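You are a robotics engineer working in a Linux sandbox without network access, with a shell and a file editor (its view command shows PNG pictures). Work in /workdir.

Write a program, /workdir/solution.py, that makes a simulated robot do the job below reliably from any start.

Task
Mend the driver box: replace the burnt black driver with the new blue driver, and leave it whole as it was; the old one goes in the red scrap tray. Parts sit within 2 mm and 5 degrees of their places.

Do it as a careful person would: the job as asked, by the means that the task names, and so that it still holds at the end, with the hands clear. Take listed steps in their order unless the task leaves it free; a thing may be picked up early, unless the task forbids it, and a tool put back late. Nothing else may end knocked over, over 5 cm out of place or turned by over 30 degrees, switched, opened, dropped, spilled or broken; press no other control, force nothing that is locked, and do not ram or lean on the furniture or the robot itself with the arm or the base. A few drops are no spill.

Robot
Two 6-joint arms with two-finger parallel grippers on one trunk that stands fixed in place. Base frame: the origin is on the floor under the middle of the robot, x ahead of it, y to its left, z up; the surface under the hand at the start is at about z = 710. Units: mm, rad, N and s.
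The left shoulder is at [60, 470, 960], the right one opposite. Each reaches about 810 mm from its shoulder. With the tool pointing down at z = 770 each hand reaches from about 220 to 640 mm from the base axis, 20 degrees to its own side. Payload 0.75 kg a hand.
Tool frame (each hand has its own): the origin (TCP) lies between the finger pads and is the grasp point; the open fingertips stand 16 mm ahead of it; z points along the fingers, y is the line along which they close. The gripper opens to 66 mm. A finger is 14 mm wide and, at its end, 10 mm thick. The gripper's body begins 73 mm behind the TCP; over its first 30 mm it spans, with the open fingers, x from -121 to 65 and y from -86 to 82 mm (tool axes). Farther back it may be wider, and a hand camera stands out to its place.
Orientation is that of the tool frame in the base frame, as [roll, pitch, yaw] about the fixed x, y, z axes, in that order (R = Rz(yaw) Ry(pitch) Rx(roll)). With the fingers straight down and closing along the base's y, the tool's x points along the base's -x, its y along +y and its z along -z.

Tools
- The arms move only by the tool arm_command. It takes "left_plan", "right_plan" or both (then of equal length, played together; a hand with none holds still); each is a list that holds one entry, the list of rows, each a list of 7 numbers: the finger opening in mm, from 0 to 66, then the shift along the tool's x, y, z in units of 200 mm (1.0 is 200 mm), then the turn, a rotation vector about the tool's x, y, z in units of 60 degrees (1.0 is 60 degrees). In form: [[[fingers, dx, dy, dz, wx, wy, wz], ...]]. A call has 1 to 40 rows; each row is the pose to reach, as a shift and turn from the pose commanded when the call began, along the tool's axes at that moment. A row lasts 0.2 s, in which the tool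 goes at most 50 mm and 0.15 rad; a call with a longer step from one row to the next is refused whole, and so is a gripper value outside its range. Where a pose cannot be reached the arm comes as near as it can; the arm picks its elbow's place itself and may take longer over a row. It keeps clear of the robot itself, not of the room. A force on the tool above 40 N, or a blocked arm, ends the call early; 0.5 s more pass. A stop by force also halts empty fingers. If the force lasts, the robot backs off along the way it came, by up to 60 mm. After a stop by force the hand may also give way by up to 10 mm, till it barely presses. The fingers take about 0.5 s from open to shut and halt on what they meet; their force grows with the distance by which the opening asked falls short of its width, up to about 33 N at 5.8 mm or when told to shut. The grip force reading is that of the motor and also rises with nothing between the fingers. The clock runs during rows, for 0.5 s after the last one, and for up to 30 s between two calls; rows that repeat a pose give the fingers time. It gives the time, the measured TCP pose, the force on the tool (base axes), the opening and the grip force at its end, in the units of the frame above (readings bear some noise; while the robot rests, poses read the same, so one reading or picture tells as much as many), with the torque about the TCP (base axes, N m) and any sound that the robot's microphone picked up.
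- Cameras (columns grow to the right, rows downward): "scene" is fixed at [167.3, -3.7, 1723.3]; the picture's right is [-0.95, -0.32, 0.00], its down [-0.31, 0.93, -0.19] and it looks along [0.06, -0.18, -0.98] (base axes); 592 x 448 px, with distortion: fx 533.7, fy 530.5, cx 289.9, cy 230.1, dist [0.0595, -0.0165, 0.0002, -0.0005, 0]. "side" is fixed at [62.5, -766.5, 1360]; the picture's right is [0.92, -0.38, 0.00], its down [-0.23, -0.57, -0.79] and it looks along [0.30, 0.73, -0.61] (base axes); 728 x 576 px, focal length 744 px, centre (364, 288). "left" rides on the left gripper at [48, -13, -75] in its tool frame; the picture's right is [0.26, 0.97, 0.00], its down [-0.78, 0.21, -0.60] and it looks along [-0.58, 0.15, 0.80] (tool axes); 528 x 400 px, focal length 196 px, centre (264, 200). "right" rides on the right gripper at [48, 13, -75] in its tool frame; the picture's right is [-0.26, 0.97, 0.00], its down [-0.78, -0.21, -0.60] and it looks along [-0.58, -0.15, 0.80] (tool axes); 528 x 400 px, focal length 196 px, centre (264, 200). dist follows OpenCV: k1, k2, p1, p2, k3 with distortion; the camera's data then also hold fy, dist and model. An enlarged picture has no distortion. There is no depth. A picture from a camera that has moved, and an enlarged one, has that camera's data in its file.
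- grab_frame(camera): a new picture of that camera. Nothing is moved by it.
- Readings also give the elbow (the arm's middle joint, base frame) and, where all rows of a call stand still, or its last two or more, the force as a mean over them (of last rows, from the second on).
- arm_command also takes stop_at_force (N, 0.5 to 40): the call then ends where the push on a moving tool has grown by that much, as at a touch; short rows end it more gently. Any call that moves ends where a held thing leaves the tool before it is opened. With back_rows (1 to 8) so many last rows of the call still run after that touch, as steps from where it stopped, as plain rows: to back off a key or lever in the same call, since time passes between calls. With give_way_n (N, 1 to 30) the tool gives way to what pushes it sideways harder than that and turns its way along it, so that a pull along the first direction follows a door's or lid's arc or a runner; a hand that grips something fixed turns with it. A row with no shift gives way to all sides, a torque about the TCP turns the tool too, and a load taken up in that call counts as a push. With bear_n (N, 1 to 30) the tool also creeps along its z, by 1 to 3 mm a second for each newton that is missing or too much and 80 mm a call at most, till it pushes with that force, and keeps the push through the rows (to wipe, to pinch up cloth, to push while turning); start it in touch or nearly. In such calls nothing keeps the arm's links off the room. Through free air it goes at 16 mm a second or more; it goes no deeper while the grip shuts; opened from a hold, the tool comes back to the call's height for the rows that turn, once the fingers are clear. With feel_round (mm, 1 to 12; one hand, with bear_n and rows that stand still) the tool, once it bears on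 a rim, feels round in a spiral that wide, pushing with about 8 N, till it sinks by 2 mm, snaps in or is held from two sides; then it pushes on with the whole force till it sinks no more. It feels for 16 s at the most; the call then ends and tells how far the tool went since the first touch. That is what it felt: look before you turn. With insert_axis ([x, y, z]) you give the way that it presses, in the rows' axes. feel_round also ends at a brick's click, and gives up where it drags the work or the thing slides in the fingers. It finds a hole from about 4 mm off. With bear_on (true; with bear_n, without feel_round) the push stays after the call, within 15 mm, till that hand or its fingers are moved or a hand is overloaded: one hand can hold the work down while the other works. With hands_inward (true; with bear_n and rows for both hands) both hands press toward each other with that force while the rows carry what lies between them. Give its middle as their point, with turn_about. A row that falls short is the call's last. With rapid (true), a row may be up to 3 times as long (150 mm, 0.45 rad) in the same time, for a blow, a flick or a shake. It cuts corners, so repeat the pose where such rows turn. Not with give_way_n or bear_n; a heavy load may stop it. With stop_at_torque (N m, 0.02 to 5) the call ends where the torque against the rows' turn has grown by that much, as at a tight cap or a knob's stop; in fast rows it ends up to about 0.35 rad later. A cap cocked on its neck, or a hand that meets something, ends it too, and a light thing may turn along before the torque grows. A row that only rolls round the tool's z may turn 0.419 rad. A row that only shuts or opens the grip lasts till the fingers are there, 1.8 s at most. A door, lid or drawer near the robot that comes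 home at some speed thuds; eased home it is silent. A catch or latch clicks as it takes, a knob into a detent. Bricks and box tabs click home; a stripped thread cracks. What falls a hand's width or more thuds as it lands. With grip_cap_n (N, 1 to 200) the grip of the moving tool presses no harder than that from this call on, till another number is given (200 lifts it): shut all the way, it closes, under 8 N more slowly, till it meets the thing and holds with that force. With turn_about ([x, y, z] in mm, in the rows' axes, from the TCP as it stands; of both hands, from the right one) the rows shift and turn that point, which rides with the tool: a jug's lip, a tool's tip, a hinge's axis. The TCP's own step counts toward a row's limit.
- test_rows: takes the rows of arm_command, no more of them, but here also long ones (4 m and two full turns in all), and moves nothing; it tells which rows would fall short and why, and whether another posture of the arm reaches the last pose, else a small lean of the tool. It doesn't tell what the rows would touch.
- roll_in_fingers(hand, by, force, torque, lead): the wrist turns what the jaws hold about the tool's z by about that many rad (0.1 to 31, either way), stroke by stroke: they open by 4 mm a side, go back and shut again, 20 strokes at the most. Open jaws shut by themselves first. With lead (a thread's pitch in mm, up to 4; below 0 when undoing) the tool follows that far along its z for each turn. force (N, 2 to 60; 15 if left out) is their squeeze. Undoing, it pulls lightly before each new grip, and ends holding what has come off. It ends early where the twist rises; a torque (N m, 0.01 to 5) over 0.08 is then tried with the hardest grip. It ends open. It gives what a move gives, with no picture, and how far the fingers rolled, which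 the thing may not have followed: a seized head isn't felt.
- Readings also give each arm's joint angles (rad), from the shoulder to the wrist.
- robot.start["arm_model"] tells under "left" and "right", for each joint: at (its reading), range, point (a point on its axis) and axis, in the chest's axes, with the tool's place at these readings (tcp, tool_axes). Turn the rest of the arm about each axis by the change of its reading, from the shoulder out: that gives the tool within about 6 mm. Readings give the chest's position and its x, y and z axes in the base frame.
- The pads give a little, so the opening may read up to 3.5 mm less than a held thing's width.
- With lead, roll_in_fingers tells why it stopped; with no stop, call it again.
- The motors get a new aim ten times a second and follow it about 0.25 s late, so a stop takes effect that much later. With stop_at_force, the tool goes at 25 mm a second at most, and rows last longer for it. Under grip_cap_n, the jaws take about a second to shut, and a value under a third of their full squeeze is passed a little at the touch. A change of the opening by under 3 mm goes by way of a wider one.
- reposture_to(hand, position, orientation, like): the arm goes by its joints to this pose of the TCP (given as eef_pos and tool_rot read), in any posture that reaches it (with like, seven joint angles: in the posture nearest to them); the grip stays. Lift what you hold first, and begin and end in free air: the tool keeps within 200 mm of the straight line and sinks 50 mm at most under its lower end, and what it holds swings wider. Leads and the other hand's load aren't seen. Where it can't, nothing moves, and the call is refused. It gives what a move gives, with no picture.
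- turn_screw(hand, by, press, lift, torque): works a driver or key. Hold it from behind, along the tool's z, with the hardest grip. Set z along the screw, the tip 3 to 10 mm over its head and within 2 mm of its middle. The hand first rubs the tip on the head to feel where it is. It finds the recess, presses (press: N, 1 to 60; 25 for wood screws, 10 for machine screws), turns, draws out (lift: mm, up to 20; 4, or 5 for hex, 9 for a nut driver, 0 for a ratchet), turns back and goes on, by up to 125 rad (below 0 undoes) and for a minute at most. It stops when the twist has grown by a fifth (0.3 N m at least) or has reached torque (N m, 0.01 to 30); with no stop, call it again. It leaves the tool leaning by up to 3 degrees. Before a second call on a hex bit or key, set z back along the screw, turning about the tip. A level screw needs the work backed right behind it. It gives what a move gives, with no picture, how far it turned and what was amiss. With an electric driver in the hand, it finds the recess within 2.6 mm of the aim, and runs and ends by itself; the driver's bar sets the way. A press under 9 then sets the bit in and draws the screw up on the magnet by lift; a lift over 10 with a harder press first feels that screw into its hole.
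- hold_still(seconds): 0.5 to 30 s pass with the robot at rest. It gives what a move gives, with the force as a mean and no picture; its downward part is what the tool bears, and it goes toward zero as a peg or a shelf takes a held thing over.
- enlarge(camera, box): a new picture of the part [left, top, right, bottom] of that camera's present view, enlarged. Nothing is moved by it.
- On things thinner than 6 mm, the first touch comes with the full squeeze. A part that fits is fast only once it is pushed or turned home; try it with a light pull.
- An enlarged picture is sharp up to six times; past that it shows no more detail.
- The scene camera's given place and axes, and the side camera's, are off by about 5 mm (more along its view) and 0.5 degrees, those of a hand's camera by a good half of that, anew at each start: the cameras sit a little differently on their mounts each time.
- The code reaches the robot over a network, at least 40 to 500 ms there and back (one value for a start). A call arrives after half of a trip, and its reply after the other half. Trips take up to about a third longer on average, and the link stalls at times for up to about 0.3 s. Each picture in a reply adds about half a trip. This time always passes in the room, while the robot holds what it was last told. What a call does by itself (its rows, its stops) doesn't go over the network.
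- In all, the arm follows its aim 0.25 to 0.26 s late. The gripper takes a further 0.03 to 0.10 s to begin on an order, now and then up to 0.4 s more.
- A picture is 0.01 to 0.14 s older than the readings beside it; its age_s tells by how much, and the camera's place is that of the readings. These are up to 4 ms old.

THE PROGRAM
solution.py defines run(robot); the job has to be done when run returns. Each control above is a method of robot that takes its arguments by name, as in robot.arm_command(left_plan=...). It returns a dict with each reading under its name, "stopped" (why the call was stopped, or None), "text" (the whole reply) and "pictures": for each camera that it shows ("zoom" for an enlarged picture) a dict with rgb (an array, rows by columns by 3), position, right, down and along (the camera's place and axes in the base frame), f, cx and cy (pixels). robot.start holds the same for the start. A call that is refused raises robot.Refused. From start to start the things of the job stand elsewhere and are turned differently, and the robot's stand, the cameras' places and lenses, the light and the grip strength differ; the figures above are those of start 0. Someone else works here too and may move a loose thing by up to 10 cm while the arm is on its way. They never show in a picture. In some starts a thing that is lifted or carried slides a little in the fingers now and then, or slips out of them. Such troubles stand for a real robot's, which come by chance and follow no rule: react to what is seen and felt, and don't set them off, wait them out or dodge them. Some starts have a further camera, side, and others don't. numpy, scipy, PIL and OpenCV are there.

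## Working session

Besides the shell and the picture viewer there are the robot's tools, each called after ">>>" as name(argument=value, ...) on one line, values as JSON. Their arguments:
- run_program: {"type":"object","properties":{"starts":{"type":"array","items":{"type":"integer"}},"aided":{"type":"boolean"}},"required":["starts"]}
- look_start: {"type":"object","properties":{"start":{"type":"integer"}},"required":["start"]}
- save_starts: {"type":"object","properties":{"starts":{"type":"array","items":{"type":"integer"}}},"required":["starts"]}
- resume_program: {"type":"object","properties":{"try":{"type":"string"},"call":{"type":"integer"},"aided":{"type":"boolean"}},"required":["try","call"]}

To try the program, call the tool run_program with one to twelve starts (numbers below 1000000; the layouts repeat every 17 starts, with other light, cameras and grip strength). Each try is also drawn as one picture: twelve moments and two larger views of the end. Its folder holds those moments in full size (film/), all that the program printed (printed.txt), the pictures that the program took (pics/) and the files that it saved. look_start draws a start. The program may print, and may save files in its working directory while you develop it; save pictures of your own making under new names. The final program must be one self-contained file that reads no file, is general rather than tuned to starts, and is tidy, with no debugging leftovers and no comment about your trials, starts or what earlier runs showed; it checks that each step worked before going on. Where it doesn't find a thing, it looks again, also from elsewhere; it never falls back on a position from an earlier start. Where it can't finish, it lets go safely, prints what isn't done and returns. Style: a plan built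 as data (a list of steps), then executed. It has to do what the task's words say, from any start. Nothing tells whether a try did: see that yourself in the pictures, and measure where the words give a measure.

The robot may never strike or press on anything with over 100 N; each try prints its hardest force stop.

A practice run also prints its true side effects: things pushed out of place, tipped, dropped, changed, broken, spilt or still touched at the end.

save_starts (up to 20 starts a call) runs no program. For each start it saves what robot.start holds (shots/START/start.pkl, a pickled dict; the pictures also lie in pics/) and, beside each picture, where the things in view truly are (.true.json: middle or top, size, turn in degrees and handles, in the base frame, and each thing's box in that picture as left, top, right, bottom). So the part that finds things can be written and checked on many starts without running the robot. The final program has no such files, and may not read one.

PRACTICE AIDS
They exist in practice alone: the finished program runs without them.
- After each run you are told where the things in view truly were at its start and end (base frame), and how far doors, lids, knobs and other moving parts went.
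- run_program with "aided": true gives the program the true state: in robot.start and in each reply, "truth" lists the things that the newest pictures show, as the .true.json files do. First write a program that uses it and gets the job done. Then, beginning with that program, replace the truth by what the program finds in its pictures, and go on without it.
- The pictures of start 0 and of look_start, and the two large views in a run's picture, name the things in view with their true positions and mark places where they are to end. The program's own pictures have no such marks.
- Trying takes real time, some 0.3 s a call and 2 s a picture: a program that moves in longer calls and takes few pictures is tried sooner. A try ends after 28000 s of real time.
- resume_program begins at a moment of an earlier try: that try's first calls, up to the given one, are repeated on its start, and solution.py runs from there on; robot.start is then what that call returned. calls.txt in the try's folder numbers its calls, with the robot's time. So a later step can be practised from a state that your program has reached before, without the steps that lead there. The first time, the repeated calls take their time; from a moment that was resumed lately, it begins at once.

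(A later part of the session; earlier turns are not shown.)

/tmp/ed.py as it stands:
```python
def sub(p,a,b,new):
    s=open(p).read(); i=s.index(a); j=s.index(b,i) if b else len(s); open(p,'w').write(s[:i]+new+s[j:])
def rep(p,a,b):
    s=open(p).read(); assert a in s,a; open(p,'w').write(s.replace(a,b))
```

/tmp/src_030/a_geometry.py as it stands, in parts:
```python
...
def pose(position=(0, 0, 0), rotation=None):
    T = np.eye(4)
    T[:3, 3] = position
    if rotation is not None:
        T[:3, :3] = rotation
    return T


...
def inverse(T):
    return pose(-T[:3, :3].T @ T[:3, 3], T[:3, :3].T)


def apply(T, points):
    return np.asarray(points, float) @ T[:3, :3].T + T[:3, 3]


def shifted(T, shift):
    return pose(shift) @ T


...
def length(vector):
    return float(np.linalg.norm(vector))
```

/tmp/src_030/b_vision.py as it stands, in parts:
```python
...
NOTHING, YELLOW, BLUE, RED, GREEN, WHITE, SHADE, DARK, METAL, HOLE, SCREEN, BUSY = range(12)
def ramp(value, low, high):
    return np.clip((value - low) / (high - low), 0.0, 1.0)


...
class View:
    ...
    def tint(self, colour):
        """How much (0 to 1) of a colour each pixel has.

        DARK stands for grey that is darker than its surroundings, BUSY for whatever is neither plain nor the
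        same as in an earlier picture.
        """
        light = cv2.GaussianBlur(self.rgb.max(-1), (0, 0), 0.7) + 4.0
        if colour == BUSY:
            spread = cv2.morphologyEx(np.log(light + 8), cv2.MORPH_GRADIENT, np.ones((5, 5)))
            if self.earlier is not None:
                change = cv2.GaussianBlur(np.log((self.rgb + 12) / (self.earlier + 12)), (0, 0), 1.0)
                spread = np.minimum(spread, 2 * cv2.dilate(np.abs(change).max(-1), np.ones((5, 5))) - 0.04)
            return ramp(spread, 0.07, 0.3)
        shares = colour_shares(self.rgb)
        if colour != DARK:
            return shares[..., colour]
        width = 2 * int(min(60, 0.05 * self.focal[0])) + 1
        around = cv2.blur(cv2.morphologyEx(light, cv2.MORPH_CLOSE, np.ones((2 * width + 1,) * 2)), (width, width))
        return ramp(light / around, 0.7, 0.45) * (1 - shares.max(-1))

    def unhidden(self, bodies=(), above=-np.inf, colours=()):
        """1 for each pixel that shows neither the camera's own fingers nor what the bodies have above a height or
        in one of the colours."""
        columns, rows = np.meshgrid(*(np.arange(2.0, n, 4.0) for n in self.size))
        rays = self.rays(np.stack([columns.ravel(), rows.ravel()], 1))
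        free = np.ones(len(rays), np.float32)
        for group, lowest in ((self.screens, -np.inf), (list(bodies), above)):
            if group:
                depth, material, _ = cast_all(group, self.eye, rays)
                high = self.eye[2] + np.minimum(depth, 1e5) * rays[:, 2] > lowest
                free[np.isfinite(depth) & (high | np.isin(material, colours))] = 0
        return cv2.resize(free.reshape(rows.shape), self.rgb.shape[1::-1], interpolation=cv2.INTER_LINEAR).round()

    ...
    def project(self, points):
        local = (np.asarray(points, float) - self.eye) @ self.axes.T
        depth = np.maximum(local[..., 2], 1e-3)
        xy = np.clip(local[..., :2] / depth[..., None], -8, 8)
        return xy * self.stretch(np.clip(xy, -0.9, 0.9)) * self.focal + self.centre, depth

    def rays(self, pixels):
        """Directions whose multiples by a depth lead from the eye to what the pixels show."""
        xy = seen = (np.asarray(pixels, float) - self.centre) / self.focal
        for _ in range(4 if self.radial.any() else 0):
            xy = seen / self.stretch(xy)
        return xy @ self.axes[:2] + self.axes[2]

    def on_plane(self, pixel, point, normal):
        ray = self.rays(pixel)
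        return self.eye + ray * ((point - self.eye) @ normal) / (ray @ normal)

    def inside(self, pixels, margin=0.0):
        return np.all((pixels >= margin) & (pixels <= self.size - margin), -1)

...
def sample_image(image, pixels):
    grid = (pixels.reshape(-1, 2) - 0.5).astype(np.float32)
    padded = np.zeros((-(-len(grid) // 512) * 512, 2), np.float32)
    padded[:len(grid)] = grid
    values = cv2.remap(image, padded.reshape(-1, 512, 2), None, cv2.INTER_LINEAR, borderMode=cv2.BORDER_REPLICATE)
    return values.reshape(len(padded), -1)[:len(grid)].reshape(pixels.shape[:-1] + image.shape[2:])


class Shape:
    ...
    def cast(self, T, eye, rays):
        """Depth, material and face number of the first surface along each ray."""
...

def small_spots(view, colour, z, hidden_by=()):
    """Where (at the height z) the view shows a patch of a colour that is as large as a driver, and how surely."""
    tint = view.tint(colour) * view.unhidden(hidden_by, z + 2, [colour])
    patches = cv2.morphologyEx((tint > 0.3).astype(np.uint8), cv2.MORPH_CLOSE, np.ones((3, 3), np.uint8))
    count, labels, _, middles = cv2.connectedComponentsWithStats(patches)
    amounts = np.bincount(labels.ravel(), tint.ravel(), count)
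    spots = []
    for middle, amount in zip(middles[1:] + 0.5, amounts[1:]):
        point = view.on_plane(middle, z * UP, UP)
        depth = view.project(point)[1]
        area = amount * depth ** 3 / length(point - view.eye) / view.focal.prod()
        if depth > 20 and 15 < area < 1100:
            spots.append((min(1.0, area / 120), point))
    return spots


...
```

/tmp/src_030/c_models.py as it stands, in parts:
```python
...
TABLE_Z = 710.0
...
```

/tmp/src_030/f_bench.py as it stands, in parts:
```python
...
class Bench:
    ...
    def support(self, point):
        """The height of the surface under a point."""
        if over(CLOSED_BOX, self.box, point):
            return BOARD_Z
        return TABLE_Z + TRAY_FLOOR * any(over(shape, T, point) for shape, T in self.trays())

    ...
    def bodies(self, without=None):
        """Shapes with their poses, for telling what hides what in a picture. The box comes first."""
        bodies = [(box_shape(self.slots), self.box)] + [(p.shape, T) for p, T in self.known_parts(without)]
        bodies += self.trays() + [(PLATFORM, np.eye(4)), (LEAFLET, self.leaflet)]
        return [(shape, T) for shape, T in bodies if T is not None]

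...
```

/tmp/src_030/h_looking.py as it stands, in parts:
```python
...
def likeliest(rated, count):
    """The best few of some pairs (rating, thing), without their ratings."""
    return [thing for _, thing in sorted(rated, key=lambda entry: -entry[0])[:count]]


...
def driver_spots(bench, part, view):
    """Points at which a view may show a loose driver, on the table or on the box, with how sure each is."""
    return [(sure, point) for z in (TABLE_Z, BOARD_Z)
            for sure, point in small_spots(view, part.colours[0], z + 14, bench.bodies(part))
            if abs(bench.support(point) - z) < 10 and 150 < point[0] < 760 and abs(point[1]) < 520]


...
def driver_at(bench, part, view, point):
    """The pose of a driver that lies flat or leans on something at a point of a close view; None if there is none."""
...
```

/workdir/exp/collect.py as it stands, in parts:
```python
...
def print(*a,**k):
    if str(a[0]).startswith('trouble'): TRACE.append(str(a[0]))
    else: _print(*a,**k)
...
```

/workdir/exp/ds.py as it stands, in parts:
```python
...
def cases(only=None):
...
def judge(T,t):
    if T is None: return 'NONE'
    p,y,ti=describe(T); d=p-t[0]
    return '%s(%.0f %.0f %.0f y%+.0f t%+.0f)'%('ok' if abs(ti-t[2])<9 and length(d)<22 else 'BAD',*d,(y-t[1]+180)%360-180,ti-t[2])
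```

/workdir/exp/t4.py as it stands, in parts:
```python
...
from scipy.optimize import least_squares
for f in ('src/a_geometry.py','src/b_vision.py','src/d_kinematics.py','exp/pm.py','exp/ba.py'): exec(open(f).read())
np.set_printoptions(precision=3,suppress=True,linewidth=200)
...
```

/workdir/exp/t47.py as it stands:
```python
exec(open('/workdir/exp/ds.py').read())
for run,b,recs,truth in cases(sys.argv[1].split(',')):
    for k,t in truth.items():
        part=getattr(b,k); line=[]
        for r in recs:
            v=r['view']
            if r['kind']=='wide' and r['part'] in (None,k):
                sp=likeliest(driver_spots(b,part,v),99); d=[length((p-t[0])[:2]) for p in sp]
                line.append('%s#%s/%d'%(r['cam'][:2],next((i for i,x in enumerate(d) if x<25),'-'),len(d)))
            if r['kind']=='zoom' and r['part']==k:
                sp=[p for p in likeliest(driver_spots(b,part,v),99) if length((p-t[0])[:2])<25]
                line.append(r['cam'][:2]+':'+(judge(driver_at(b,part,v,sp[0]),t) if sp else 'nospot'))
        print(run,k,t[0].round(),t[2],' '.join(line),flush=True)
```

```bash
cd /workdir && python - <<'E'
exec(open('exp/ed.py').read())
p='src/b_vision.py'
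sub(p,"        width = 2 * int(min(60","    def unhidden",'''        light *= 1 + 0.6 * shares[..., GREEN]
        depth = (TABLE_Z - self.eye[2]) / min(self.rays(self.size / 2)[2], -0.3)
        scale = np.clip(0.5 * depth / self.focal[0], 0.04, 1)
        coarse = cv2.resize(np.minimum(light, 255), None, fx=scale, fy=scale, interpolation=cv2.INTER_AREA)
        around = cv2.resize(cv2.medianBlur(coarse.astype(np.uint8), 31), light.shape[::-1])
        return ramp(light / around, 0.68, 0.48) * (1 - shares.max(-1))

''')
sub(p,"def small_spots",None,'''def small_spots(view, colours, z, hidden_by=()):
    """Where (at the height z) the view shows a patch as large as a driver in some colours, and how surely.
    The first colour counts most."""
    tint = np.max([view.tint(colour) * (1 if colour == colours[0] else 0.7) for colour in colours], 0)
    grid = np.stack(np.meshgrid(np.arange(150.0, 760, 3), np.arange(-520.0, 520, 3), [z]), -1)[:, :, 0]
    pixels, depth = view.project(grid)
    flat = sample_image(tint * view.unhidden(hidden_by, z + 2, colours), pixels) * (view.inside(pixels) & (depth > 20))
    within = cv2.GaussianBlur(flat, (0, 0), 1.7)
    circle = cv2.circle(np.zeros((17, 17), np.uint8), (8, 8), 8, 1)
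    excess = within - (cv2.dilate(within, circle) + cv2.filter2D(within, -1, circle / circle.sum())) / 2
    peaks = (excess > 0.08) & (excess == cv2.dilate(excess, np.ones((9, 9))))
    return list(zip(np.minimum(1.0, excess[peaks] / 0.6), grid[peaks]))


class Likeness:
    """Compares the colours about a point of a view with those that a shape would show there."""

    SIZE, MARGIN = 36, 14

    def __init__(self, view, point, radius, colours, hidden_by=()):
        middle, depth = view.project(point)
        self.view, self.colours = view, colours
        self.step = 2 * radius * view.focal[0] / depth / (self.SIZE - 1)
        steps = np.arange(self.SIZE + 2 * self.MARGIN) * self.step
        pixels = middle + np.stack(np.meshgrid(steps, steps), -1) - steps.mean()
        self.inner = (slice(self.MARGIN, -self.MARGIN),) * 2
        self.rays = view.rays(pixels[self.inner].reshape(-1, 2))
        free = view.unhidden(hidden_by, point[2] + 2, colours)
        layers = np.dstack([view.tint(colour) * free for colour in colours] + [free])
        layers = cv2.GaussianBlur(layers, (0, 0), max(0.5, 0.3 * self.step))
        self.layers = sample_image(layers, pixels) * view.inside(pixels)[..., None]

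    def rate(self, shape, T, slide=None):
        """The overlap (0 to 1) of the colours, and the pose. Given the normal of a plane as slide, the shape is
        shifted in that plane to where the overlap is greatest."""
        material = shape.cast(T, self.view.eye, self.rays)[1].reshape(self.SIZE, self.SIZE)
        *tints, free = cv2.split(self.layers[self.inner] if slide is None else self.layers)

        def total(layer, mask):
            return cv2.matchTemplate(layer, np.float32(mask), cv2.TM_CCORR)

        common = np.array([total(tint, material == colour) for tint, colour in zip(tints, self.colours)])
        either = np.array([total(tint, material != SCREEN) + total(free, material == colour)
                           for tint, colour in zip(tints, self.colours)]) - common
        overlap = np.average(common / (either + 3), 0, np.sqrt(either + 1))
        if slide is not None:
            shift = (np.array(cv2.minMaxLoc(overlap)[3]) - self.MARGIN) * self.step
            middle = apply(T, shape.middle)
            T = shifted(T, self.view.on_plane(self.view.project(middle)[0] + shift, middle, slide) - middle)
        return float(overlap.max()), T


''')
p='src/h_looking.py'
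rep(p,"small_spots(view, part.colours[0], z + 14, bench.bodies(part))\n            if abs(bench.support(point) - z) < 10 and 150 < point[0] < 760 and abs(point[1]) < 520]","small_spots(view, part.colours, z + 14, bench.bodies(part))\n            if abs(bench.support(point) - z) < 10]")
E
tail -c 200 /tmp/src_030/b_vision.py | cat -A | tail -4; (python exp/t47.py 170,171,172,173,174,175 > /tmp/a.txt &  python exp/t47.py 177,178,180,182,184,186 > /tmp/b.txt; wait); cat /tmp/a.txt /tmp/b.txt
```

```text
        common, either = np.minimum(drawn, seen).sum(0), np.maximum(drawn, seen).sum(0)$
        return float(np.average(common / (either + 3), weights=np.sqrt(either + 1))), T$
$
$
170 burnt [ 263. -194.  721.] 105 sc#3/33 si#2/14 sc:ok(-0 0 6 y+90 t+2) si:NONE ri#2/5 ri:NONE ri#1/7 ri:ok(-3 -2 0 y+0 t+7)
170 spare [446.   6. 718.] 100 sc#0/12 si#0/12 sc:ok(-0 1 0 y-180 t-0) si:ok(0 8 0 y+179 t-0) le#0/2 le:ok(-0 -7 1 y-179 t-0) le#1/2 le:ok(6 -12 2 y+180 t-1)
171 burnt [ 446. -104.  764.] 0 sc#1/19 si#1/19 sc:ok(1 1 0 y+1 t+1) si:ok(15 3 0 y+0 t+0) ri#0/11 ri:ok(-2 -2 -0 y+0 t+0) ri#0/8 ri:ok(-1 1 -1 y+1 t+1)
171 spare [516. -43. 722.] 180 sc#0/9 si#1/14 sc:ok(1 1 0 y+0 t-0) si:ok(15 3 0 y+0 t-0) ri#4/7 ri:ok(-5 2 -0 y-179 t-0) le#-/3 le:NONE
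172 burnt [ 338. -117.  722.] 0 sc#1/18 si#1/14 sc:ok(2 0 0 y+0 t+0) si:ok(5 -13 -0 y+1 t+0) ri#0/7 ri:ok(-3 -4 -3 y-0 t+0) ri#1/10 ri:ok(-1 2 -2 y-0 t+0)
172 spare [471. -98. 722.] 0 sc#0/12 si#0/12 ri#0/2 ri:ok(-5 2 -3 y+0 t+1) ri#0/1 ri:ok(-3 -1 -2 y-0 t+1)
173 burnt [253. -66. 722.] 0 sc#1/12 si#0/13 sc:ok(2 2 0 y-0 t+0) si:ok(-6 -12 0 y-0 t+0) le#0/11 le:ok(5 -2 -1 y+0 t+0) ri#0/15 ri:ok(1 1 1 y+1 t+0)
173 spare [424. 251. 722.] 180 sc#0/9 si#-/15 sc:ok(1 -0 -1 y-179 t-0) si:nospot le#0/3 le:ok(-2 -2 -1 y+180 t-0) le#0/1 le:ok(-3 -1 -0 y-0 t-0)
174 burnt [295. -44. 765.] 0 sc#5/29 si#1/10 sc:ok(1 0 -1 y+1 t+0) si:BAD(7 15 4 y+3 t+27) ri#0/6 ri:ok(3 -0 -3 y+1 t+3) ri#0/8 ri:ok(-2 2 -1 y+0 t+0)
174 spare [554.  38. 724.] 116 sc#0/11 si#1/13 sc:BAD(-2 0 -6 y-42 t-16) si:ok(4 11 1 y+147 t+0) le#0/1 le:ok(-2 6 1 y+147 t+1) le#0/1 le:ok(-9 -6 -4 y+146 t+1)
175 burnt [ 407. -141.  765.] 0 sc#2/11 si#2/22 sc:ok(3 1 -1 y-0 t+0) si:NONE ri#2/7 ri:ok(-2 4 -2 y-0 t+0) ri#0/11 ri:ok(4 2 -2 y-0 t+0)
175 spare [426.  76. 722.] 180 sc#0/10 si#-/13 sc:ok(3 -1 -1 y+180 t-1) si:nospot le#2/5 le:ok(-5 -1 -3 y-1 t-1) le#0/1 le:ok(-4 -1 -1 y-1 t-1)
177 burnt [ 391. -178.  722.] 0 sc#2/25 si#0/11 sc:ok(-0 1 -0 y+0 t+0) si:NONE ri#1/9 ri:ok(0 -4 0 y+0 t+1) ri#0/6 ri:ok(2 -3 1 y+0 t+0)
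177 spare [423. -58. 760.] 100 sc#0/11 si#0/14 sc:ok(-0 -0 1 y+180 t-0) si:ok(1 -2 0 y+180 t-0) ri#0/11 ri:ok(-2 -4 1 y-180 t-1) ri#0/3 ri:ok(1 -4 2 y+180 t-0)
178 burnt [ 357. -157.  718.] 100 sc#0/17 si#5/30 sc:ok(-0 -0 0 y+179 t-0) si:ok(4 -6 0 y+179 t-0) ri#0/10 ri:ok(-2 -1 -2 y-180 t+0) ri#1/8 ri:ok(-8 -5 -2 y-180 t-0)
178 spare [ 632. -142.  718.] 100 sc#0/10 si#0/14 sc:ok(-0 1 0 y-180 t-1) si:ok(3 -7 0 y-180 t-0) ri#0/9 ri:ok(-14 -8 -3 y+180 t+1) ri#0/4 ri:ok(-13 -4 -7 y-180 t+1)
180 burnt [410.  53. 765.] 54 sc#2/18 si#1/24 sc:ok(0 -1 5 y+0 t-1) si:ok(0 1 3 y+1 t+0) le#0/18 le:NONE le#0/3 le:ok(2 -0 -2 y+1 t-0)
180 spare [635.  39. 721.] 105 sc#0/14 si#0/11 sc:ok(6 0 -0 y+180 t+0) si:ok(-0 1 -0 y-180 t-0) ri#0/1 ri:ok(-11 3 -6 y-176 t+1) le#0/1 le:ok(0 1 -3 y-178 t+1)
182 burnt [285. -59. 718.] 100 sc#0/6 si#1/15 sc:ok(6 1 1 y-180 t-0) si:ok(-4 -11 0 y+180 t-1) ri#0/10 ri:ok(-2 -2 1 y-180 t-1) ri#0/13 ri:ok(-3 -4 2 y+180 t-1)
182 spare [ 502. -152.  718.] 100 sc#0/13 si#0/17 sc:ok(1 2 -0 y+179 t-0) si:ok(-4 -11 1 y+180 t-1) ri#0/7 ri:ok(7 -3 3 y-180 t-1) ri#0/1 ri:ok(5 2 0 y+179 t-1)
184 burnt [ 371. -224.  726.] 180 sc#0/9 si#1/23 sc:ok(-0 0 1 y+180 t-0) si:ok(-1 0 0 y+179 t-0) ri#2/6 ri:ok(2 1 -2 y+180 t-0) ri#0/10 ri:ok(-2 -2 0 y-7 t-0)
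184 spare [440. 123. 722.] 0 sc#0/9 si#0/11 sc:ok(-0 0 -1 y+0 t+0) si:ok(2 -0 -1 y-0 t+0) le#0/1 le:ok(-7 1 -1 y-1 t+1) le#0/1 le:ok(-7 1 0 y-1 t+0)
186 spare [301.  45. 718.] 100 sc#0/11 si#0/13 sc:ok(1 -1 0 y+180 t-0) si:ok(-6 6 1 y-180 t-0) le#0/7 le:ok(4 2 2 y-180 t-0) le#0/17 le:ok(4 1 1 y-179 t+0)
```

```bash
cd /workdir && cat > exp/t51.py <<'E'
exec(open('/workdir/exp/ds.py').read())
Q=[]; _rf=rate_fits
def rate_fits(*a):
    o=_rf(*a); q,f=max(o,key=lambda e:e[0]); Q.append('%.2f+%.2f/%d'%(q-f.share,f.share,f.count)); return o
for run,b,recs,truth in cases(sys.argv[1].split(',')):
    for k,t in truth.items():
        part=getattr(b,k)
        for r in recs:
            v=r['view']
            if r['kind']!='wide':
                for p in likeliest(driver_spots(b,part,v),3):
                    if not v.inside(v.project(p)[0],40): continue
                    Q.clear(); T=driver_at(b,part,v,p); true=length((p-t[0])[:2])<22
                    if T is not None:
                        j=judge(T,t); m=apply(inverse(b.box)@T,part.shape.middle)
                        print(run,k,r['kind'],r['cam'],'T' if true else 'F',j,Q,m if j[0]=='B' else '',flush=True)
                    else: print(run,k,r['kind'],r['cam'],'T' if true else 'F','NONE',Q,flush=True)
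E
(python exp/t51.py 170,171,172,173,174,175 > /tmp/a.txt &  python exp/t51.py 177,178,180,182,184,186 > /tmp/b.txt; wait); cat /tmp/a.txt /tmp/b.txt > /tmp/c.txt; grep -c . /tmp/c.txt; grep BAD /tmp/c.txt; grep -c "F NONE" /tmp/c.txt; grep "T NONE" /tmp/c.txt
```

```text
Still running in the background as job /tmp/bash_jobs.1000/98af05b5a457 (pid 11003).
```

```bash
cd /workdir && cat /tmp/a.txt /tmp/b.txt > /tmp/c.txt; grep -c . /tmp/c.txt; tail -qn1 /tmp/a.txt /tmp/b.txt; grep BAD /tmp/c.txt; grep -c "F NONE" /tmp/c.txt; grep "T NONE" /tmp/c.txt
```

```text
139
172 burnt box scene F NONE ['0.16+0.77/10', '0.16+0.76/22']
178 spare box side F BAD(-175 132 46 y+144 t-100) ['0.58+0.77/66'] [ 5.5 50.9 12.5]
170 burnt box scene F BAD(128 48 6 y+152 t-38) ['0.36+0.83/5', '0.36+0.78/18'] [ 87.1 -80.  -24.7]
170 burnt box scene F BAD(-15 206 6 y-121 t-24) ['0.48+0.71/10', '0.59+0.77/17'] [-54.6  79.4 -24.8]
170 burnt box scene F BAD(-15 163 6 y+39 t-25) ['0.40+0.67/10', '0.46+0.65/17'] [-54.6  36.8 -24.9]
170 burnt box side F BAD(37 117 48 y-33 t-57) ['0.54+0.55/43', '0.53+0.59/45'] [ -2.7 -10.1  17.2]
170 burnt zoom right F BAD(-11 54 6 y-135 t+53) ['0.23+1.00/1', '0.22+1.00/20'] [-51.3 -72.2 -25. ]
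170 spare box side F BAD(-144 -45 47 y+88 t-100) ['0.57+0.75/65'] [-0.9 27.5 12.6]
170 spare box side F BAD(-144 -7 47 y+88 t-100) ['0.59+0.87/59'] [-0.6 65.7 12.5]
170 spare box side F BAD(-144 -122 47 y+88 t-100) ['0.56+0.81/58'] [ -1.4 -49.1  12.6]
170 spare zoom side F BAD(-144 -122 47 y+88 t-100) ['0.56+0.83/73'] [ -1.4 -49.   12.6]
171 spare box scene F BAD(-68 36 43 y-105 t-180) ['0.16+1.00/57'] [ 2.2 58.  12.5]
171 spare box side F BAD(-55 -78 43 y-105 t-180) ['0.56+0.85/92'] [ 15.2 -55.6  12.5]
171 spare box side F BAD(-55 -1 43 y-105 t-180) ['0.60+0.93/96'] [15.1 20.7 12.6]
171 spare zoom scene F BAD(-68 -2 43 y-105 t-180) ['0.21+1.00/73'] [ 2.1 19.8 12.8]
171 spare zoom side F BAD(-55 -78 43 y-105 t-180) ['0.57+0.90/103'] [ 14.8 -55.5  12.7]
171 spare zoom side F BAD(-55 -1 43 y-105 t-180) ['0.58+0.98/121'] [14.9 20.9 12.9]
171 spare zoom side F BAD(-55 -1 43 y-105 t-180) ['0.58+0.98/121'] [14.8 20.9 12.9]
171 spare zoom side F BAD(-55 37 43 y-105 t-180) ['0.59+0.98/117'] [14.8 59.  12.9]
171 spare zoom right F BAD(-72 -5 44 y-105 t-180) ['0.43+0.97/180'] [-2.2 16.7 14.5]
177 burnt box side T BAD(-4 -3 5 y-178 t+88) ['0.84+0.55/6', '0.84+0.72/18'] [ -20.7 -121.4  -24.9]
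177 burnt zoom scene F BAD(9 100 47 y-0 t+11) ['0.27+0.47/18', '0.26+0.85/35'] [ -8.4 -17.9  16.7]
177 burnt zoom right F BAD(7 97 41 y+2 t+21) ['0.51+0.52/29', '0.53+0.88/60'] [ -9.9 -21.4  10.6]
177 spare box scene F BAD(-15 55 9 y-95 t-99) ['0.13+0.85/23', '0.15+0.97/35'] [-0.5 57.  17.2]
177 spare box scene F BAD(-16 -58 10 y-95 t-100) ['0.21+0.67/26', '0.22+0.97/35'] [ -0.6 -56.1  17.7]
177 spare box side F BAD(28 150 -33 y-93 t-96) ['0.42+1.00/11', '0.43+1.00/21'] [ 42.6 152.2 -24.8]
177 spare zoom side F BAD(-11 60 5 y-95 t-100) ['0.33+0.86/18'] [ 4.1 61.8 12.5]
177 spare zoom side F BAD(28 150 -33 y-93 t-96) ['0.44+1.00/10', '0.44+0.95/20'] [ 42.7 152.4 -24.8]
177 spare zoom right F BAD(-17 51 7 y-95 t-99) ['0.42+0.81/205'] [-2.  53.1 14.8]
178 burnt box side F BAD(87 67 51 y+3 t-74) ['0.54+0.44/15', '0.54+0.67/31'] [ -7.  -28.6  16.8]
178 spare box side F BAD(-176 94 47 y+145 t-100) ['0.47+0.73/60'] [ 5.4 12.8 12.6]
178 spare box side F BAD(-175 132 46 y+144 t-100) ['0.58+0.77/66'] [ 5.5 50.9 12.5]
73
170 burnt zoom side T NONE ['0.30+0.69/18', '0.29+0.65/30']
170 burnt zoom right T NONE ['0.37+0.30/21', '0.44+0.55/38']
171 spare zoom left T NONE ['0.11+0.25/13', '0.09+0.28/11']
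177 burnt zoom side T NONE ['0.84+0.50/5', '0.71+0.88/15']
178 burnt box scene T NONE ['0.69+0.42/11', '0.67+0.79/15']
```

```bash
cd /workdir && kill -- -$(cat /tmp/bash_jobs.1000/98af05b5a457/pid); cat /tmp/a.txt /tmp/b.txt | grep " ok" | sed 's/(.*)//' ; cat > exp/t52.py <<'E'
exec(open('/workdir/exp/ds.py').read())
import cProfile
for run,b,recs,truth in cases(['170']):
    r=[r for r in recs if r['kind']=='zoom' and r['part']=='burnt'][1]; v=r['view']; print(v.size)
    p=likeliest(driver_spots(b,b.burnt,v),3)[0]
    cProfile.run('driver_at(b,b.burnt,v,p)',sort='cumtime')
E
python exp/t52.py | head -30
```

```text
170 burnt zoom scene T ok ['0.46+0.44/17', '0.49+0.65/31'] 
170 burnt zoom right T ok ['0.58+0.83/76'] 
170 spare zoom scene T ok ['0.75+0.79/34'] 
170 spare zoom side T ok ['0.74+0.98/62'] 
170 spare zoom left T ok ['0.70+0.74/121'] 
170 spare zoom left T ok ['0.66+0.85/132'] 
171 burnt box scene T ok ['0.55+0.72/43'] 
171 burnt box side T ok ['0.52+0.80/35'] 
171 burnt zoom scene T ok ['0.56+0.80/48'] 
171 burnt zoom side T ok ['0.55+0.76/37'] 
171 burnt zoom right T ok ['0.60+0.76/76'] 
171 burnt zoom right T ok ['0.65+0.93/110'] 
171 spare box scene T ok ['0.68+1.00/49'] 
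171 spare box side T ok ['0.65+1.00/53'] 
171 spare zoom scene T ok ['0.69+1.00/59'] 
171 spare zoom scene T ok ['0.69+1.00/59'] 
171 spare zoom side T ok ['0.67+0.89/55'] 
171 spare zoom right T ok ['0.47+0.97/28'] 
177 burnt zoom scene T ok ['0.71+0.60/36'] 
177 burnt zoom right T ok ['0.72+0.97/56'] 
177 burnt zoom right T ok ['0.75+0.95/62'] 
177 spare box scene T ok ['0.59+0.77/37'] 
177 spare box side T ok ['0.49+0.82/107'] 
177 spare zoom scene T ok ['0.62+0.78/51'] 
177 spare zoom side T ok ['0.48+0.81/107'] 
177 spare zoom right T ok ['0.57+0.79/82'] 
177 spare zoom right T ok ['0.58+0.88/89'] 
178 burnt zoom scene T ok ['0.65+0.54/29'] 
178 burnt zoom side T ok ['0.77+0.95/35'] 
178 burnt zoom right T ok ['0.78+0.97/58'] 
178 burnt zoom right T ok ['0.69+0.96/54'] 
178 spare zoom scene T ok ['0.70+0.86/54'] 
[728. 576.]
         406737 function calls (406735 primitive calls) in 19.639 seconds

   Ordered by: cumulative time

   ncalls  tottime  percall  cumtime  percall filename:lineno(function)
        1    0.000    0.000   19.639   19.639 {built-in method builtins.exec}
        1    0.000    0.000   19.639   19.639 <string>:1(<module>)
        1    0.004    0.004   19.639   19.639 <string>:162(driver_at)
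        2    0.000    0.000   19.623    9.812 <string>:157(fit_driver)
        2    0.008    0.004   19.623    9.812 <string>:147(rate_fits)
     1159    0.171    0.000   17.964    0.015 <string>:413(rate)
     6954    0.043    0.000   16.736    0.002 <string>:419(total)
     6954   16.693    0.002   16.693    0.002 {matchTemplate}
     1836    1.063    0.001    1.375    0.001 <string>:150(cast)
       19    0.041    0.002    1.276    0.067 <string>:306(fit_shape)
       97    0.009    0.000    0.776    0.008 <string>:192(cast_all)
      190    0.001    0.000    0.749    0.004 <string>:318(<genexpr>)
       95    0.026    0.000    0.748    0.008 <string>:206(visible_edges)
        2    0.003    0.002    0.375    0.188 <string>:400(__init__)
    18157    0.269    0.000    0.269    0.000 {method 'reduce' of 'numpy.ufunc' objects}
     4753    0.105    0.000    0.253    0.000 <string>:89(project)
        4    0.006    0.001    0.221    0.055 <string>:49(tint)
     1357    0.002    0.000    0.164    0.000 {method 'max' of 'numpy.ndarray' objects}
     1357    0.001    0.000    0.161    0.000 _methods.py:41(_amax)
    12801    0.016    0.000    0.154    0.000 fromnumeric.py:51(_wrapfunc)
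     3325    0.009    0.000    0.150    0.000 <string>:301(edge_errors)
        2    0.000    0.000    0.140    0.070 <string>:72(unhidden)
       95    0.018    0.000    0.127    0.001 <string>:275(match_edges)
     1159    0.043    0.000    0.125    0.000 _function_base_impl.py:434(average)Traceback (most recent call last):
  File "/workdir/exp/t52.py", line 6, in <module>
    cProfile.run('driver_at(b,b.burnt,v,p)',sort='cumtime')
    ~~~~~~~~~~~~^^^^^^^^^^^^^^^^^^^^^^^^^^^^^^^^^^^^^^^^^^^
    return _pyprofile._Utils(Profile).run(statement, filename, sort)
           ~~~~~~~~~~~~~~~~~~~~~~~~~~~~~~^^^^^^^^^^^^^^^^^^^^^^^^^^^
    self._show(prof, filename, sort)
    ~~~~~~~~~~^^^^^^^^^^^^^^^^^^^^^^
    prof.print_stats(sort)
    ~~~~~~~~~~~~~~~~^^^^^^
    pstats.Stats(self).strip_dirs().sort_stats(*sort).print_stats()
    ~~~~~~~~~~~~~~~~~~~~~~~~~~~~~~~~~~~~~~~~~~~~~~~~~~~~~~~~~~~~~^^
    self.print_line(func)
    ~~~~~~~~~~~~~~~^^^^^^
    print(f8(ct/cc), end=' ', file=self.stream)
    ~~~~~^^^^^^^^^^^^^^^^^^^^^^^^^^^^^^^^^^^^^^
BrokenPipeError: [Errno 32] Broken pipe
```

```bash
cd /workdir && python - <<'E'
exec(open('exp/ed.py').read())
p='src/b_vision.py'
sub(p,"class Likeness",None,'''class Likeness:
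    """Compares the colours about a point of a view with those that a shape would show there."""

    SIZE, MARGIN = 64, 14

    def __init__(self, view, point, radius, colours, hidden_by=()):
        middle, depth = view.project(point)
        self.view, self.colours = view, colours
        self.step = radius * view.focal[0] / depth / (self.SIZE / 2 - self.MARGIN)
        steps = self.step * np.arange(self.SIZE)
        pixels = middle + np.stack(np.meshgrid(steps, steps), -1) - steps.mean()
        self.rays = view.rays(pixels[self.MARGIN:-self.MARGIN, self.MARGIN:-self.MARGIN])
        free = view.unhidden(hidden_by, point[2] + 2, colours)
        layers = np.dstack([view.tint(colour) * free for colour in colours] + [free])
        layers = sample_image(cv2.GaussianBlur(layers, (0, 0), max(0.5, 0.3 * self.step)), pixels)
        self.spectra = np.fft.rfft2(np.moveaxis(layers, -1, 0) * view.inside(pixels))

    def rate(self, shape, T, slide=None):
        """The overlap (0 to 1) of the colours, and the pose. Given the normal of a plane as slide, the shape is
        shifted in that plane to where the overlap is greatest."""
        material = shape.cast(T, self.view.eye, self.rays.reshape(-1, 3))[1].reshape(self.rays.shape[:2])
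        masks = [material == colour for colour in self.colours] + [material != SCREEN]
        drawn, seen, span = np.fft.rfft2(masks, (self.SIZE,) * 2).conj(), self.spectra, 2 * self.MARGIN + 1
        sums = np.fft.irfft2([seen[:-1] * drawn[:-1], seen[:-1] * drawn[-1] + seen[-1] * drawn[:-1]])[..., :span, :span]
        common, either = sums[0], sums[1] - sums[0]
        overlap = np.average(common / (either + 3), 0, np.sqrt(either + 1))
        if slide is None:
            return float(overlap[self.MARGIN, self.MARGIN]), T
        shift = (np.array(cv2.minMaxLoc(overlap)[3]) - self.MARGIN) * self.step
        middle = apply(T, shape.middle)
        there = self.view.on_plane(self.view.project(middle)[0] + shift, middle, slide)
        return float(overlap.max()), shifted(T, there - middle)


''')
E
python exp/t52.py 2>/dev/null| head -14
cat > exp/t53.py <<'E'
import glob,re,sys
rows=[]
for f in sorted(glob.glob('runs/0%s_*/trace.txt'%sys.argv[1])):
    L=open(f).read().splitlines(); n=0
    for a,b in zip(L,L[1:]):
        if 'driver fits' in a: n+=1
        if 'driver fits' in a and ' loose ' in b:
            F=[(float(x),float(y),int(z)) for x,y,z in re.findall(r"'(\d\.\d+)\+(\d\.\d+) n(\d+)",a)]
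            best=max(F,key=lambda e:e[0]+e[1]); w=b.split()
            rows.append((w[3],'hand' if w[5] in('left','right') else w[5],w[6],best,f[5:18],w[0],n))
        if ' loose ' in b or ' hold ' in b: n=0
for k in sorted({r[:3] for r in rows}):
    R=[r for r in rows if r[:3]==k]; print(k,len(R))
    for j in 0,2: print('   ',[(r[3],r[4][4:],r[5]) for r in sorted(R,key=lambda r:r[3][j])[:6]])
E
python exp/t53.py '[23][8901]'
```

```text
[728. 576.]
         461283 function calls (461281 primitive calls) in 3.057 seconds

   Ordered by: cumulative time

   ncalls  tottime  percall  cumtime  percall filename:lineno(function)
        1    0.000    0.000    3.057    3.057 {built-in method builtins.exec}
        1    0.000    0.000    3.057    3.057 <string>:1(<module>)
        1    0.004    0.004    3.057    3.057 <string>:162(driver_at)
        2    0.000    0.000    3.041    1.521 <string>:157(fit_driver)
        2    0.005    0.002    3.041    1.521 <string>:147(rate_fits)
     1836    1.086    0.001    1.389    0.001 <string>:150(cast)
       19    0.042    0.002    1.333    0.070 <string>:306(fit_shape)
     1159    0.147    0.000    1.301    0.001 <string>:412(rate)
('burnt', 'hand', 'False') 41
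    [((0.07, 0.3, 21), 'start160/', '118'), ((0.08, 0.29, 24), 'start165/', '111'), ((0.09, 0.33, 28), 'start160/', '177'), ((0.1, 0.35, 24), 'start165/', '181'), ((0.11, 0.5, 18), 'start165/', '260'), ((0.12, 0.41, 22), 'start158/', '118')]
    [((0.76, 0.75, 6), 'start158/', '141'), ((0.21, 0.2, 10), 'start160/', '169'), ((0.3, 0.25, 11), 'start160/', '384'), ((0.41, 0.32, 12), 'start160/', '274'), ((0.46, 0.45, 14), 'start158/', '191'), ((0.18, 0.19, 15), 'start155/', '77')]
('burnt', 'hand', 'True') 14
    [((0.44, 0.7, 64), 'start155/', '96'), ((0.46, 0.66, 52), 'start155/', '92'), ((0.46, 0.76, 55), 'start160/', '234'), ((0.48, 0.65, 24), 'start160/', '220'), ((0.51, 0.65, 59), 'start160/', '353'), ((0.55, 0.67, 54), 'start158/', '72')]
    [((0.48, 0.65, 24), 'start160/', '220'), ((0.64, 0.72, 31), 'start158/', '83'), ((0.59, 0.53, 32), 'start162/', '114'), ((0.64, 0.72, 34), 'start158/', '81'), ((0.69, 0.52, 37), 'start162/', '94'), ((0.46, 0.66, 52), 'start155/', '92')]
('burnt', 'scene', 'False') 20
    [((0.06, 0.36, 16), 'start160/', '369'), ((0.11, 0.52, 66), 'start160/', '146'), ((0.11, 0.47, 30), 'start165/', '90'), ((0.13, 0.42, 21), 'start165/', '245'), ((0.18, 0.5, 58), 'start160/', '199'), ((0.19, 0.57, 41), 'start165/', '166')]
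    [((0.25, 0.0, 0), 'start158/', '63'), ((0.2, 0.46, 11), 'start158/', '99'), ((0.06, 0.36, 16), 'start160/', '369'), ((0.29, 0.37, 18), 'start160/', '87'), ((0.23, 0.53, 18), 'start160/', '259'), ((0.27, 0.43, 18), 'start162/', '82')]
('burnt', 'scene', 'True') 10
    [((0.24, 0.87, 62), 'start160/', '56'), ((0.44, 0.78, 31), 'start153/', '64'), ((0.58, 0.86, 25), 'start156/', '57'), ((0.59, 0.8, 36), 'start155/', '79'), ((0.6, 0.55, 27), 'start155/', '113'), ((0.6, 0.53, 26), 'start155/', '118')]
    [((0.58, 0.86, 25), 'start156/', '57'), ((0.6, 0.53, 26), 'start155/', '118'), ((0.61, 0.52, 27), 'start155/', '108'), ((0.6, 0.55, 27), 'start155/', '113'), ((0.74, 1.0, 28), 'start164/', '65'), ((0.44, 0.78, 31), 'start153/', '64')]
('burnt', 'side', 'False') 7
    [((0.15, 0.36, 14), 'start158/', '69'), ((0.17, 0.21, 12), 'start162/', '89'), ((0.19, 0.49, 21), 'start160/', '330'), ((0.25, 0.56, 34), 'start160/', '206'), ((0.25, 0.56, 34), 'start160/', '266'), ((0.26, 0.58, 35), 'start160/', '94')]
    [((0.17, 0.21, 12), 'start162/', '89'), ((0.15, 0.36, 14), 'start158/', '69'), ((0.19, 0.49, 21), 'start160/', '330'), ((0.25, 0.56, 34), 'start160/', '206'), ((0.25, 0.56, 34), 'start160/', '266'), ((0.26, 0.58, 35), 'start160/', '94')]
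('burnt', 'side', 'True') 13
    [((0.31, 0.8, 39), 'start158/', '104'), ((0.35, 0.77, 37), 'start158/', '127'), ((0.36, 0.77, 36), 'start158/', '169'), ((0.36, 0.77, 37), 'start158/', '205'), ((0.4, 0.7, 26), 'start160/', '245'), ((0.43, 0.71, 65), 'start162/', '66')]
    [((0.4, 0.7, 26), 'start160/', '245'), ((0.43, 0.74, 31), 'start165/', '68'), ((0.59, 0.62, 35), 'start160/', '370'), ((0.36, 0.77, 36), 'start158/', '169'), ((0.35, 0.77, 37), 'start158/', '127'), ((0.36, 0.77, 37), 'start158/', '205')]
('new', 'hand', 'False') 7
    [((0.0, 0.0, 0), 'start141/', '84'), ((0.0, 0.0, 0), 'start206/', '62'), ((0.1, 0.58, 22), 'start162/', '184'), ((0.12, 0.49, 21), 'start146/', '76'), ((0.2, 0.4, 6), 'start162/', '242'), ((0.21, 0.43, 60), 'start162/', '204')]
    [((0.0, 0.0, 0), 'start141/', '84'), ((0.0, 0.0, 0), 'start206/', '62'), ((0.2, 0.4, 6), 'start162/', '242'), ((0.12, 0.49, 21), 'start146/', '76'), ((0.1, 0.58, 22), 'start162/', '184'), ((0.21, 0.43, 60), 'start162/', '204')]
('new', 'hand', 'True') 1
    [((0.69, 0.81, 230), 'start108/', '228')]
    [((0.69, 0.81, 230), 'start108/', '228')]
('new', 'scene', 'False') 7
    [((0.11, 0.47, 22), 'start156/', '104'), ((0.15, 0.82, 18), 'start156/', '181'), ((0.16, 0.85, 126), 'start156/', '151'), ((0.17, 1.0, 10), 'start156/', '121'), ((0.17, 1.0, 12), 'start156/', '136'), ((0.17, 1.0, 13), 'start156/', '166')]
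    [((0.17, 1.0, 10), 'start156/', '121'), ((0.17, 1.0, 12), 'start156/', '136'), ((0.17, 1.0, 13), 'start156/', '166'), ((0.15, 0.82, 18), 'start156/', '181'), ((0.11, 0.47, 22), 'start156/', '104'), ((0.39, 0.44, 61), 'start136/', '23')]
('new', 'scene', 'True') 67
    [((0.42, 0.75, 95), 'start162/', '208'), ((0.42, 0.75, 99), 'start162/', '246'), ((0.44, 0.89, 76), 'start162/', '186'), ((0.49, 0.9, 85), 'start162/', '223'), ((0.56, 0.92, 47), 'start108/', '97'), ((0.56, 0.92, 46), 'start108/', '113')]
    [((0.71, 0.69, 45), 'start210/', '20'), ((0.56, 0.92, 46), 'start108/', '113'), ((0.56, 0.92, 47), 'start108/', '97'), ((0.57, 0.9, 47), 'start108/', '131'), ((0.58, 0.76, 48), 'start108/', '200'), ((0.7, 0.73, 49), 'start142/', '20')]
('new', 'side', 'True') 7
    [((0.48, 0.94, 204), 'start156/', '137'), ((0.48, 0.94, 204), 'start156/', '167'), ((0.48, 0.95, 203), 'start156/', '182'), ((0.49, 0.93, 201), 'start156/', '122'), ((0.49, 0.94, 201), 'start156/', '152'), ((0.5, 0.93, 193), 'start156/', '106')]
    [((0.73, 0.93, 177), 'start136/', '25'), ((0.5, 0.93, 193), 'start156/', '106'), ((0.49, 0.93, 201), 'start156/', '122'), ((0.49, 0.94, 201), 'start156/', '152'), ((0.48, 0.95, 203), 'start156/', '182'), ((0.48, 0.94, 204), 'start156/', '137')]
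```

```bash
cd /workdir && sed -i "s/L=open(f).read().splitlines(); n=0/L=[l for l in open(f).read().splitlines() if ' bias ' not in l]; n=0/; s/for j in 0,2:/for j in (0,2) if k[2]=='True' else ():/" exp/t53.py && python exp/t53.py '02[6-9]'; python exp/t53.py 030
```

```text
(no output)
```

```bash
cd /workdir && python exp/t53.py '2[6-9]'; python exp/t53.py 30
```

```text
('burnt', 'hand', 'True') 23
    [((0.75, 0.93, 80), 'start123/', '64'), ((0.75, 1.0, 111), 'start145/', '65'), ((0.75, 0.95, 165), 'start146/', '72'), ((0.77, 0.92, 92), 'start139/', '64'), ((0.77, 0.86, 79), 'start144/', '62'), ((0.79, 0.81, 81), 'start121/', '70')]
    [((0.82, 0.76, 53), 'start151/', '92'), ((0.81, 0.85, 58), 'start140/', '61'), ((0.81, 0.96, 64), 'start136/', '73'), ((0.81, 0.75, 65), 'start150/', '59'), ((0.82, 0.97, 66), 'start143/', '63'), ((0.8, 0.97, 67), 'start152/', '59')]
('new', 'hand', 'False') 2
('new', 'hand', 'True') 87
    [((0.6, 0.89, 242), 'start123/', '70'), ((0.6, 0.84, 249), 'start141/', '79'), ((0.6, 0.86, 319), 'start150/', '77'), ((0.61, 0.85, 300), 'start141/', '101'), ((0.61, 0.88, 294), 'start149/', '86'), ((0.61, 0.91, 319), 'start149/', '90')]
    [((0.75, 0.96, 76), 'start142/', '86'), ((0.73, 0.98, 81), 'start142/', '88'), ((0.73, 0.99, 116), 'start142/', '84'), ((0.69, 0.97, 117), 'start142/', '71'), ((0.7, 0.89, 142), 'start142/', '69'), ((0.67, 0.84, 196), 'start141/', '99')]
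('new', 'scene', 'False') 1
('new', 'scene', 'True') 24
    [((0.64, 0.85, 136), 'start120/', '20'), ((0.64, 0.91, 110), 'start123/', '19'), ((0.64, 0.93, 173), 'start138/', '20'), ((0.64, 0.75, 147), 'start144/', '20'), ((0.65, 0.76, 134), 'start135/', '20'), ((0.65, 0.79, 140), 'start148/', '19')]
    [((0.7, 0.73, 49), 'start142/', '20'), ((0.7, 0.93, 108), 'start121/', '20'), ((0.64, 0.91, 110), 'start123/', '19'), ((0.7, 0.83, 118), 'start139/', '19'), ((0.67, 0.78, 120), 'start143/', '19'), ((0.66, 0.78, 124), 'start137/', '19')]
('new', 'side', 'True') 1
    [((0.73, 0.93, 177), 'start136/', '25')]
    [((0.73, 0.93, 177), 'start136/', '25')]
('burnt', 'hand', 'True') 12
    [((0.7, 0.85, 102), 'start207/', '64'), ((0.73, 0.92, 92), 'start206/', '59'), ((0.76, 0.84, 73), 'start208/', '62'), ((0.79, 0.86, 95), 'start205/', '60'), ((0.8, 0.91, 87), 'start201/', '61'), ((0.8, 0.92, 119), 'start203/', '69')]
    [((0.83, 0.89, 63), 'start202/', '63'), ((0.76, 0.84, 73), 'start208/', '62'), ((0.83, 0.8, 75), 'start204/', '66'), ((0.8, 0.91, 87), 'start201/', '61'), ((0.73, 0.92, 92), 'start206/', '59'), ((0.82, 0.96, 94), 'start211/', '59')]
('new', 'hand', 'False') 1
('new', 'hand', 'True') 51
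    [((0.59, 0.9, 316), 'start206/', '83'), ((0.6, 0.86, 255), 'start206/', '81'), ((0.61, 0.83, 279), 'start201/', '79'), ((0.62, 0.86, 326), 'start204/', '68'), ((0.63, 0.81, 274), 'start209/', '86'), ((0.63, 0.8, 287), 'start209/', '88')]
    [((0.73, 0.86, 79), 'start210/', '106'), ((0.68, 1.0, 93), 'start210/', '84'), ((0.73, 0.78, 93), 'start210/', '104'), ((0.74, 0.92, 96), 'start210/', '86'), ((0.7, 0.96, 107), 'start210/', '81'), ((0.7, 0.95, 111), 'start210/', '68')]
('new', 'scene', 'True') 14
    [((0.6, 0.86, 184), 'start204/', '19'), ((0.65, 0.72, 82), 'start205/', '20'), ((0.67, 0.89, 171), 'start203/', '20'), ((0.67, 0.8, 157), 'start208/', '21'), ((0.67, 0.84, 152), 'start209/', '19'), ((0.68, 0.84, 123), 'start200/', '19')]
    [((0.71, 0.69, 45), 'start210/', '20'), ((0.69, 0.93, 67), 'start210/', '95'), ((0.65, 0.72, 82), 'start205/', '20'), ((0.68, 0.84, 123), 'start200/', '19'), ((0.78, 0.97, 146), 'start201/', '19'), ((0.72, 0.71, 146), 'start207/', '20')]
```

```bash
cd /workdir && python - <<'E'
import glob,re
rows=[]
for f in sorted(glob.glob('runs/02[4-9]_*/trace.txt')+glob.glob('runs/03[01]_*/trace.txt')):
    L=[l for l in open(f).read().splitlines() if ' bias ' not in l]
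    for a,b in zip(L,L[1:]):
        if 'driver fits' in a and ' hold ' in b:
            F=[(float(x),float(y),int(z)) for x,y,z in re.findall(r"'(\d\.\d+)\+(\d\.\d+) n(\d+)",a)]
            x,y,z=max(F,key=lambda e:e[0]+e[1]); rows.append((round(x+z/(z/max(y,.01)+10),2),x,y,z,b.split()[3],f[5:18],b.split()[0]))
print(len(rows)); print(*sorted(rows)[:10],sep='\n')
E
```

```text
283
(1.11, 0.6, 0.54, 78, 'True', '024_start119/', '140')
(1.15, 0.48, 0.71, 135, 'True', '026_start117/', '91')
(1.17, 0.6, 0.6, 100, 'True', '024_start119/', '142')
(1.18, 0.47, 0.75, 150, 'True', '026_start123/', '77')
(1.19, 0.63, 0.59, 110, 'True', '024_start119/', '154')
(1.2, 0.5, 0.74, 125, 'True', '026_start123/', '84')
(1.2, 0.51, 0.72, 142, 'True', '026_start123/', '81')
(1.22, 0.52, 0.74, 122, 'True', '026_start123/', '113')
(1.23, 0.5, 0.77, 154, 'True', '026_start123/', '103')
(1.23, 0.55, 0.72, 119, 'True', '026_start117/', '98')
```

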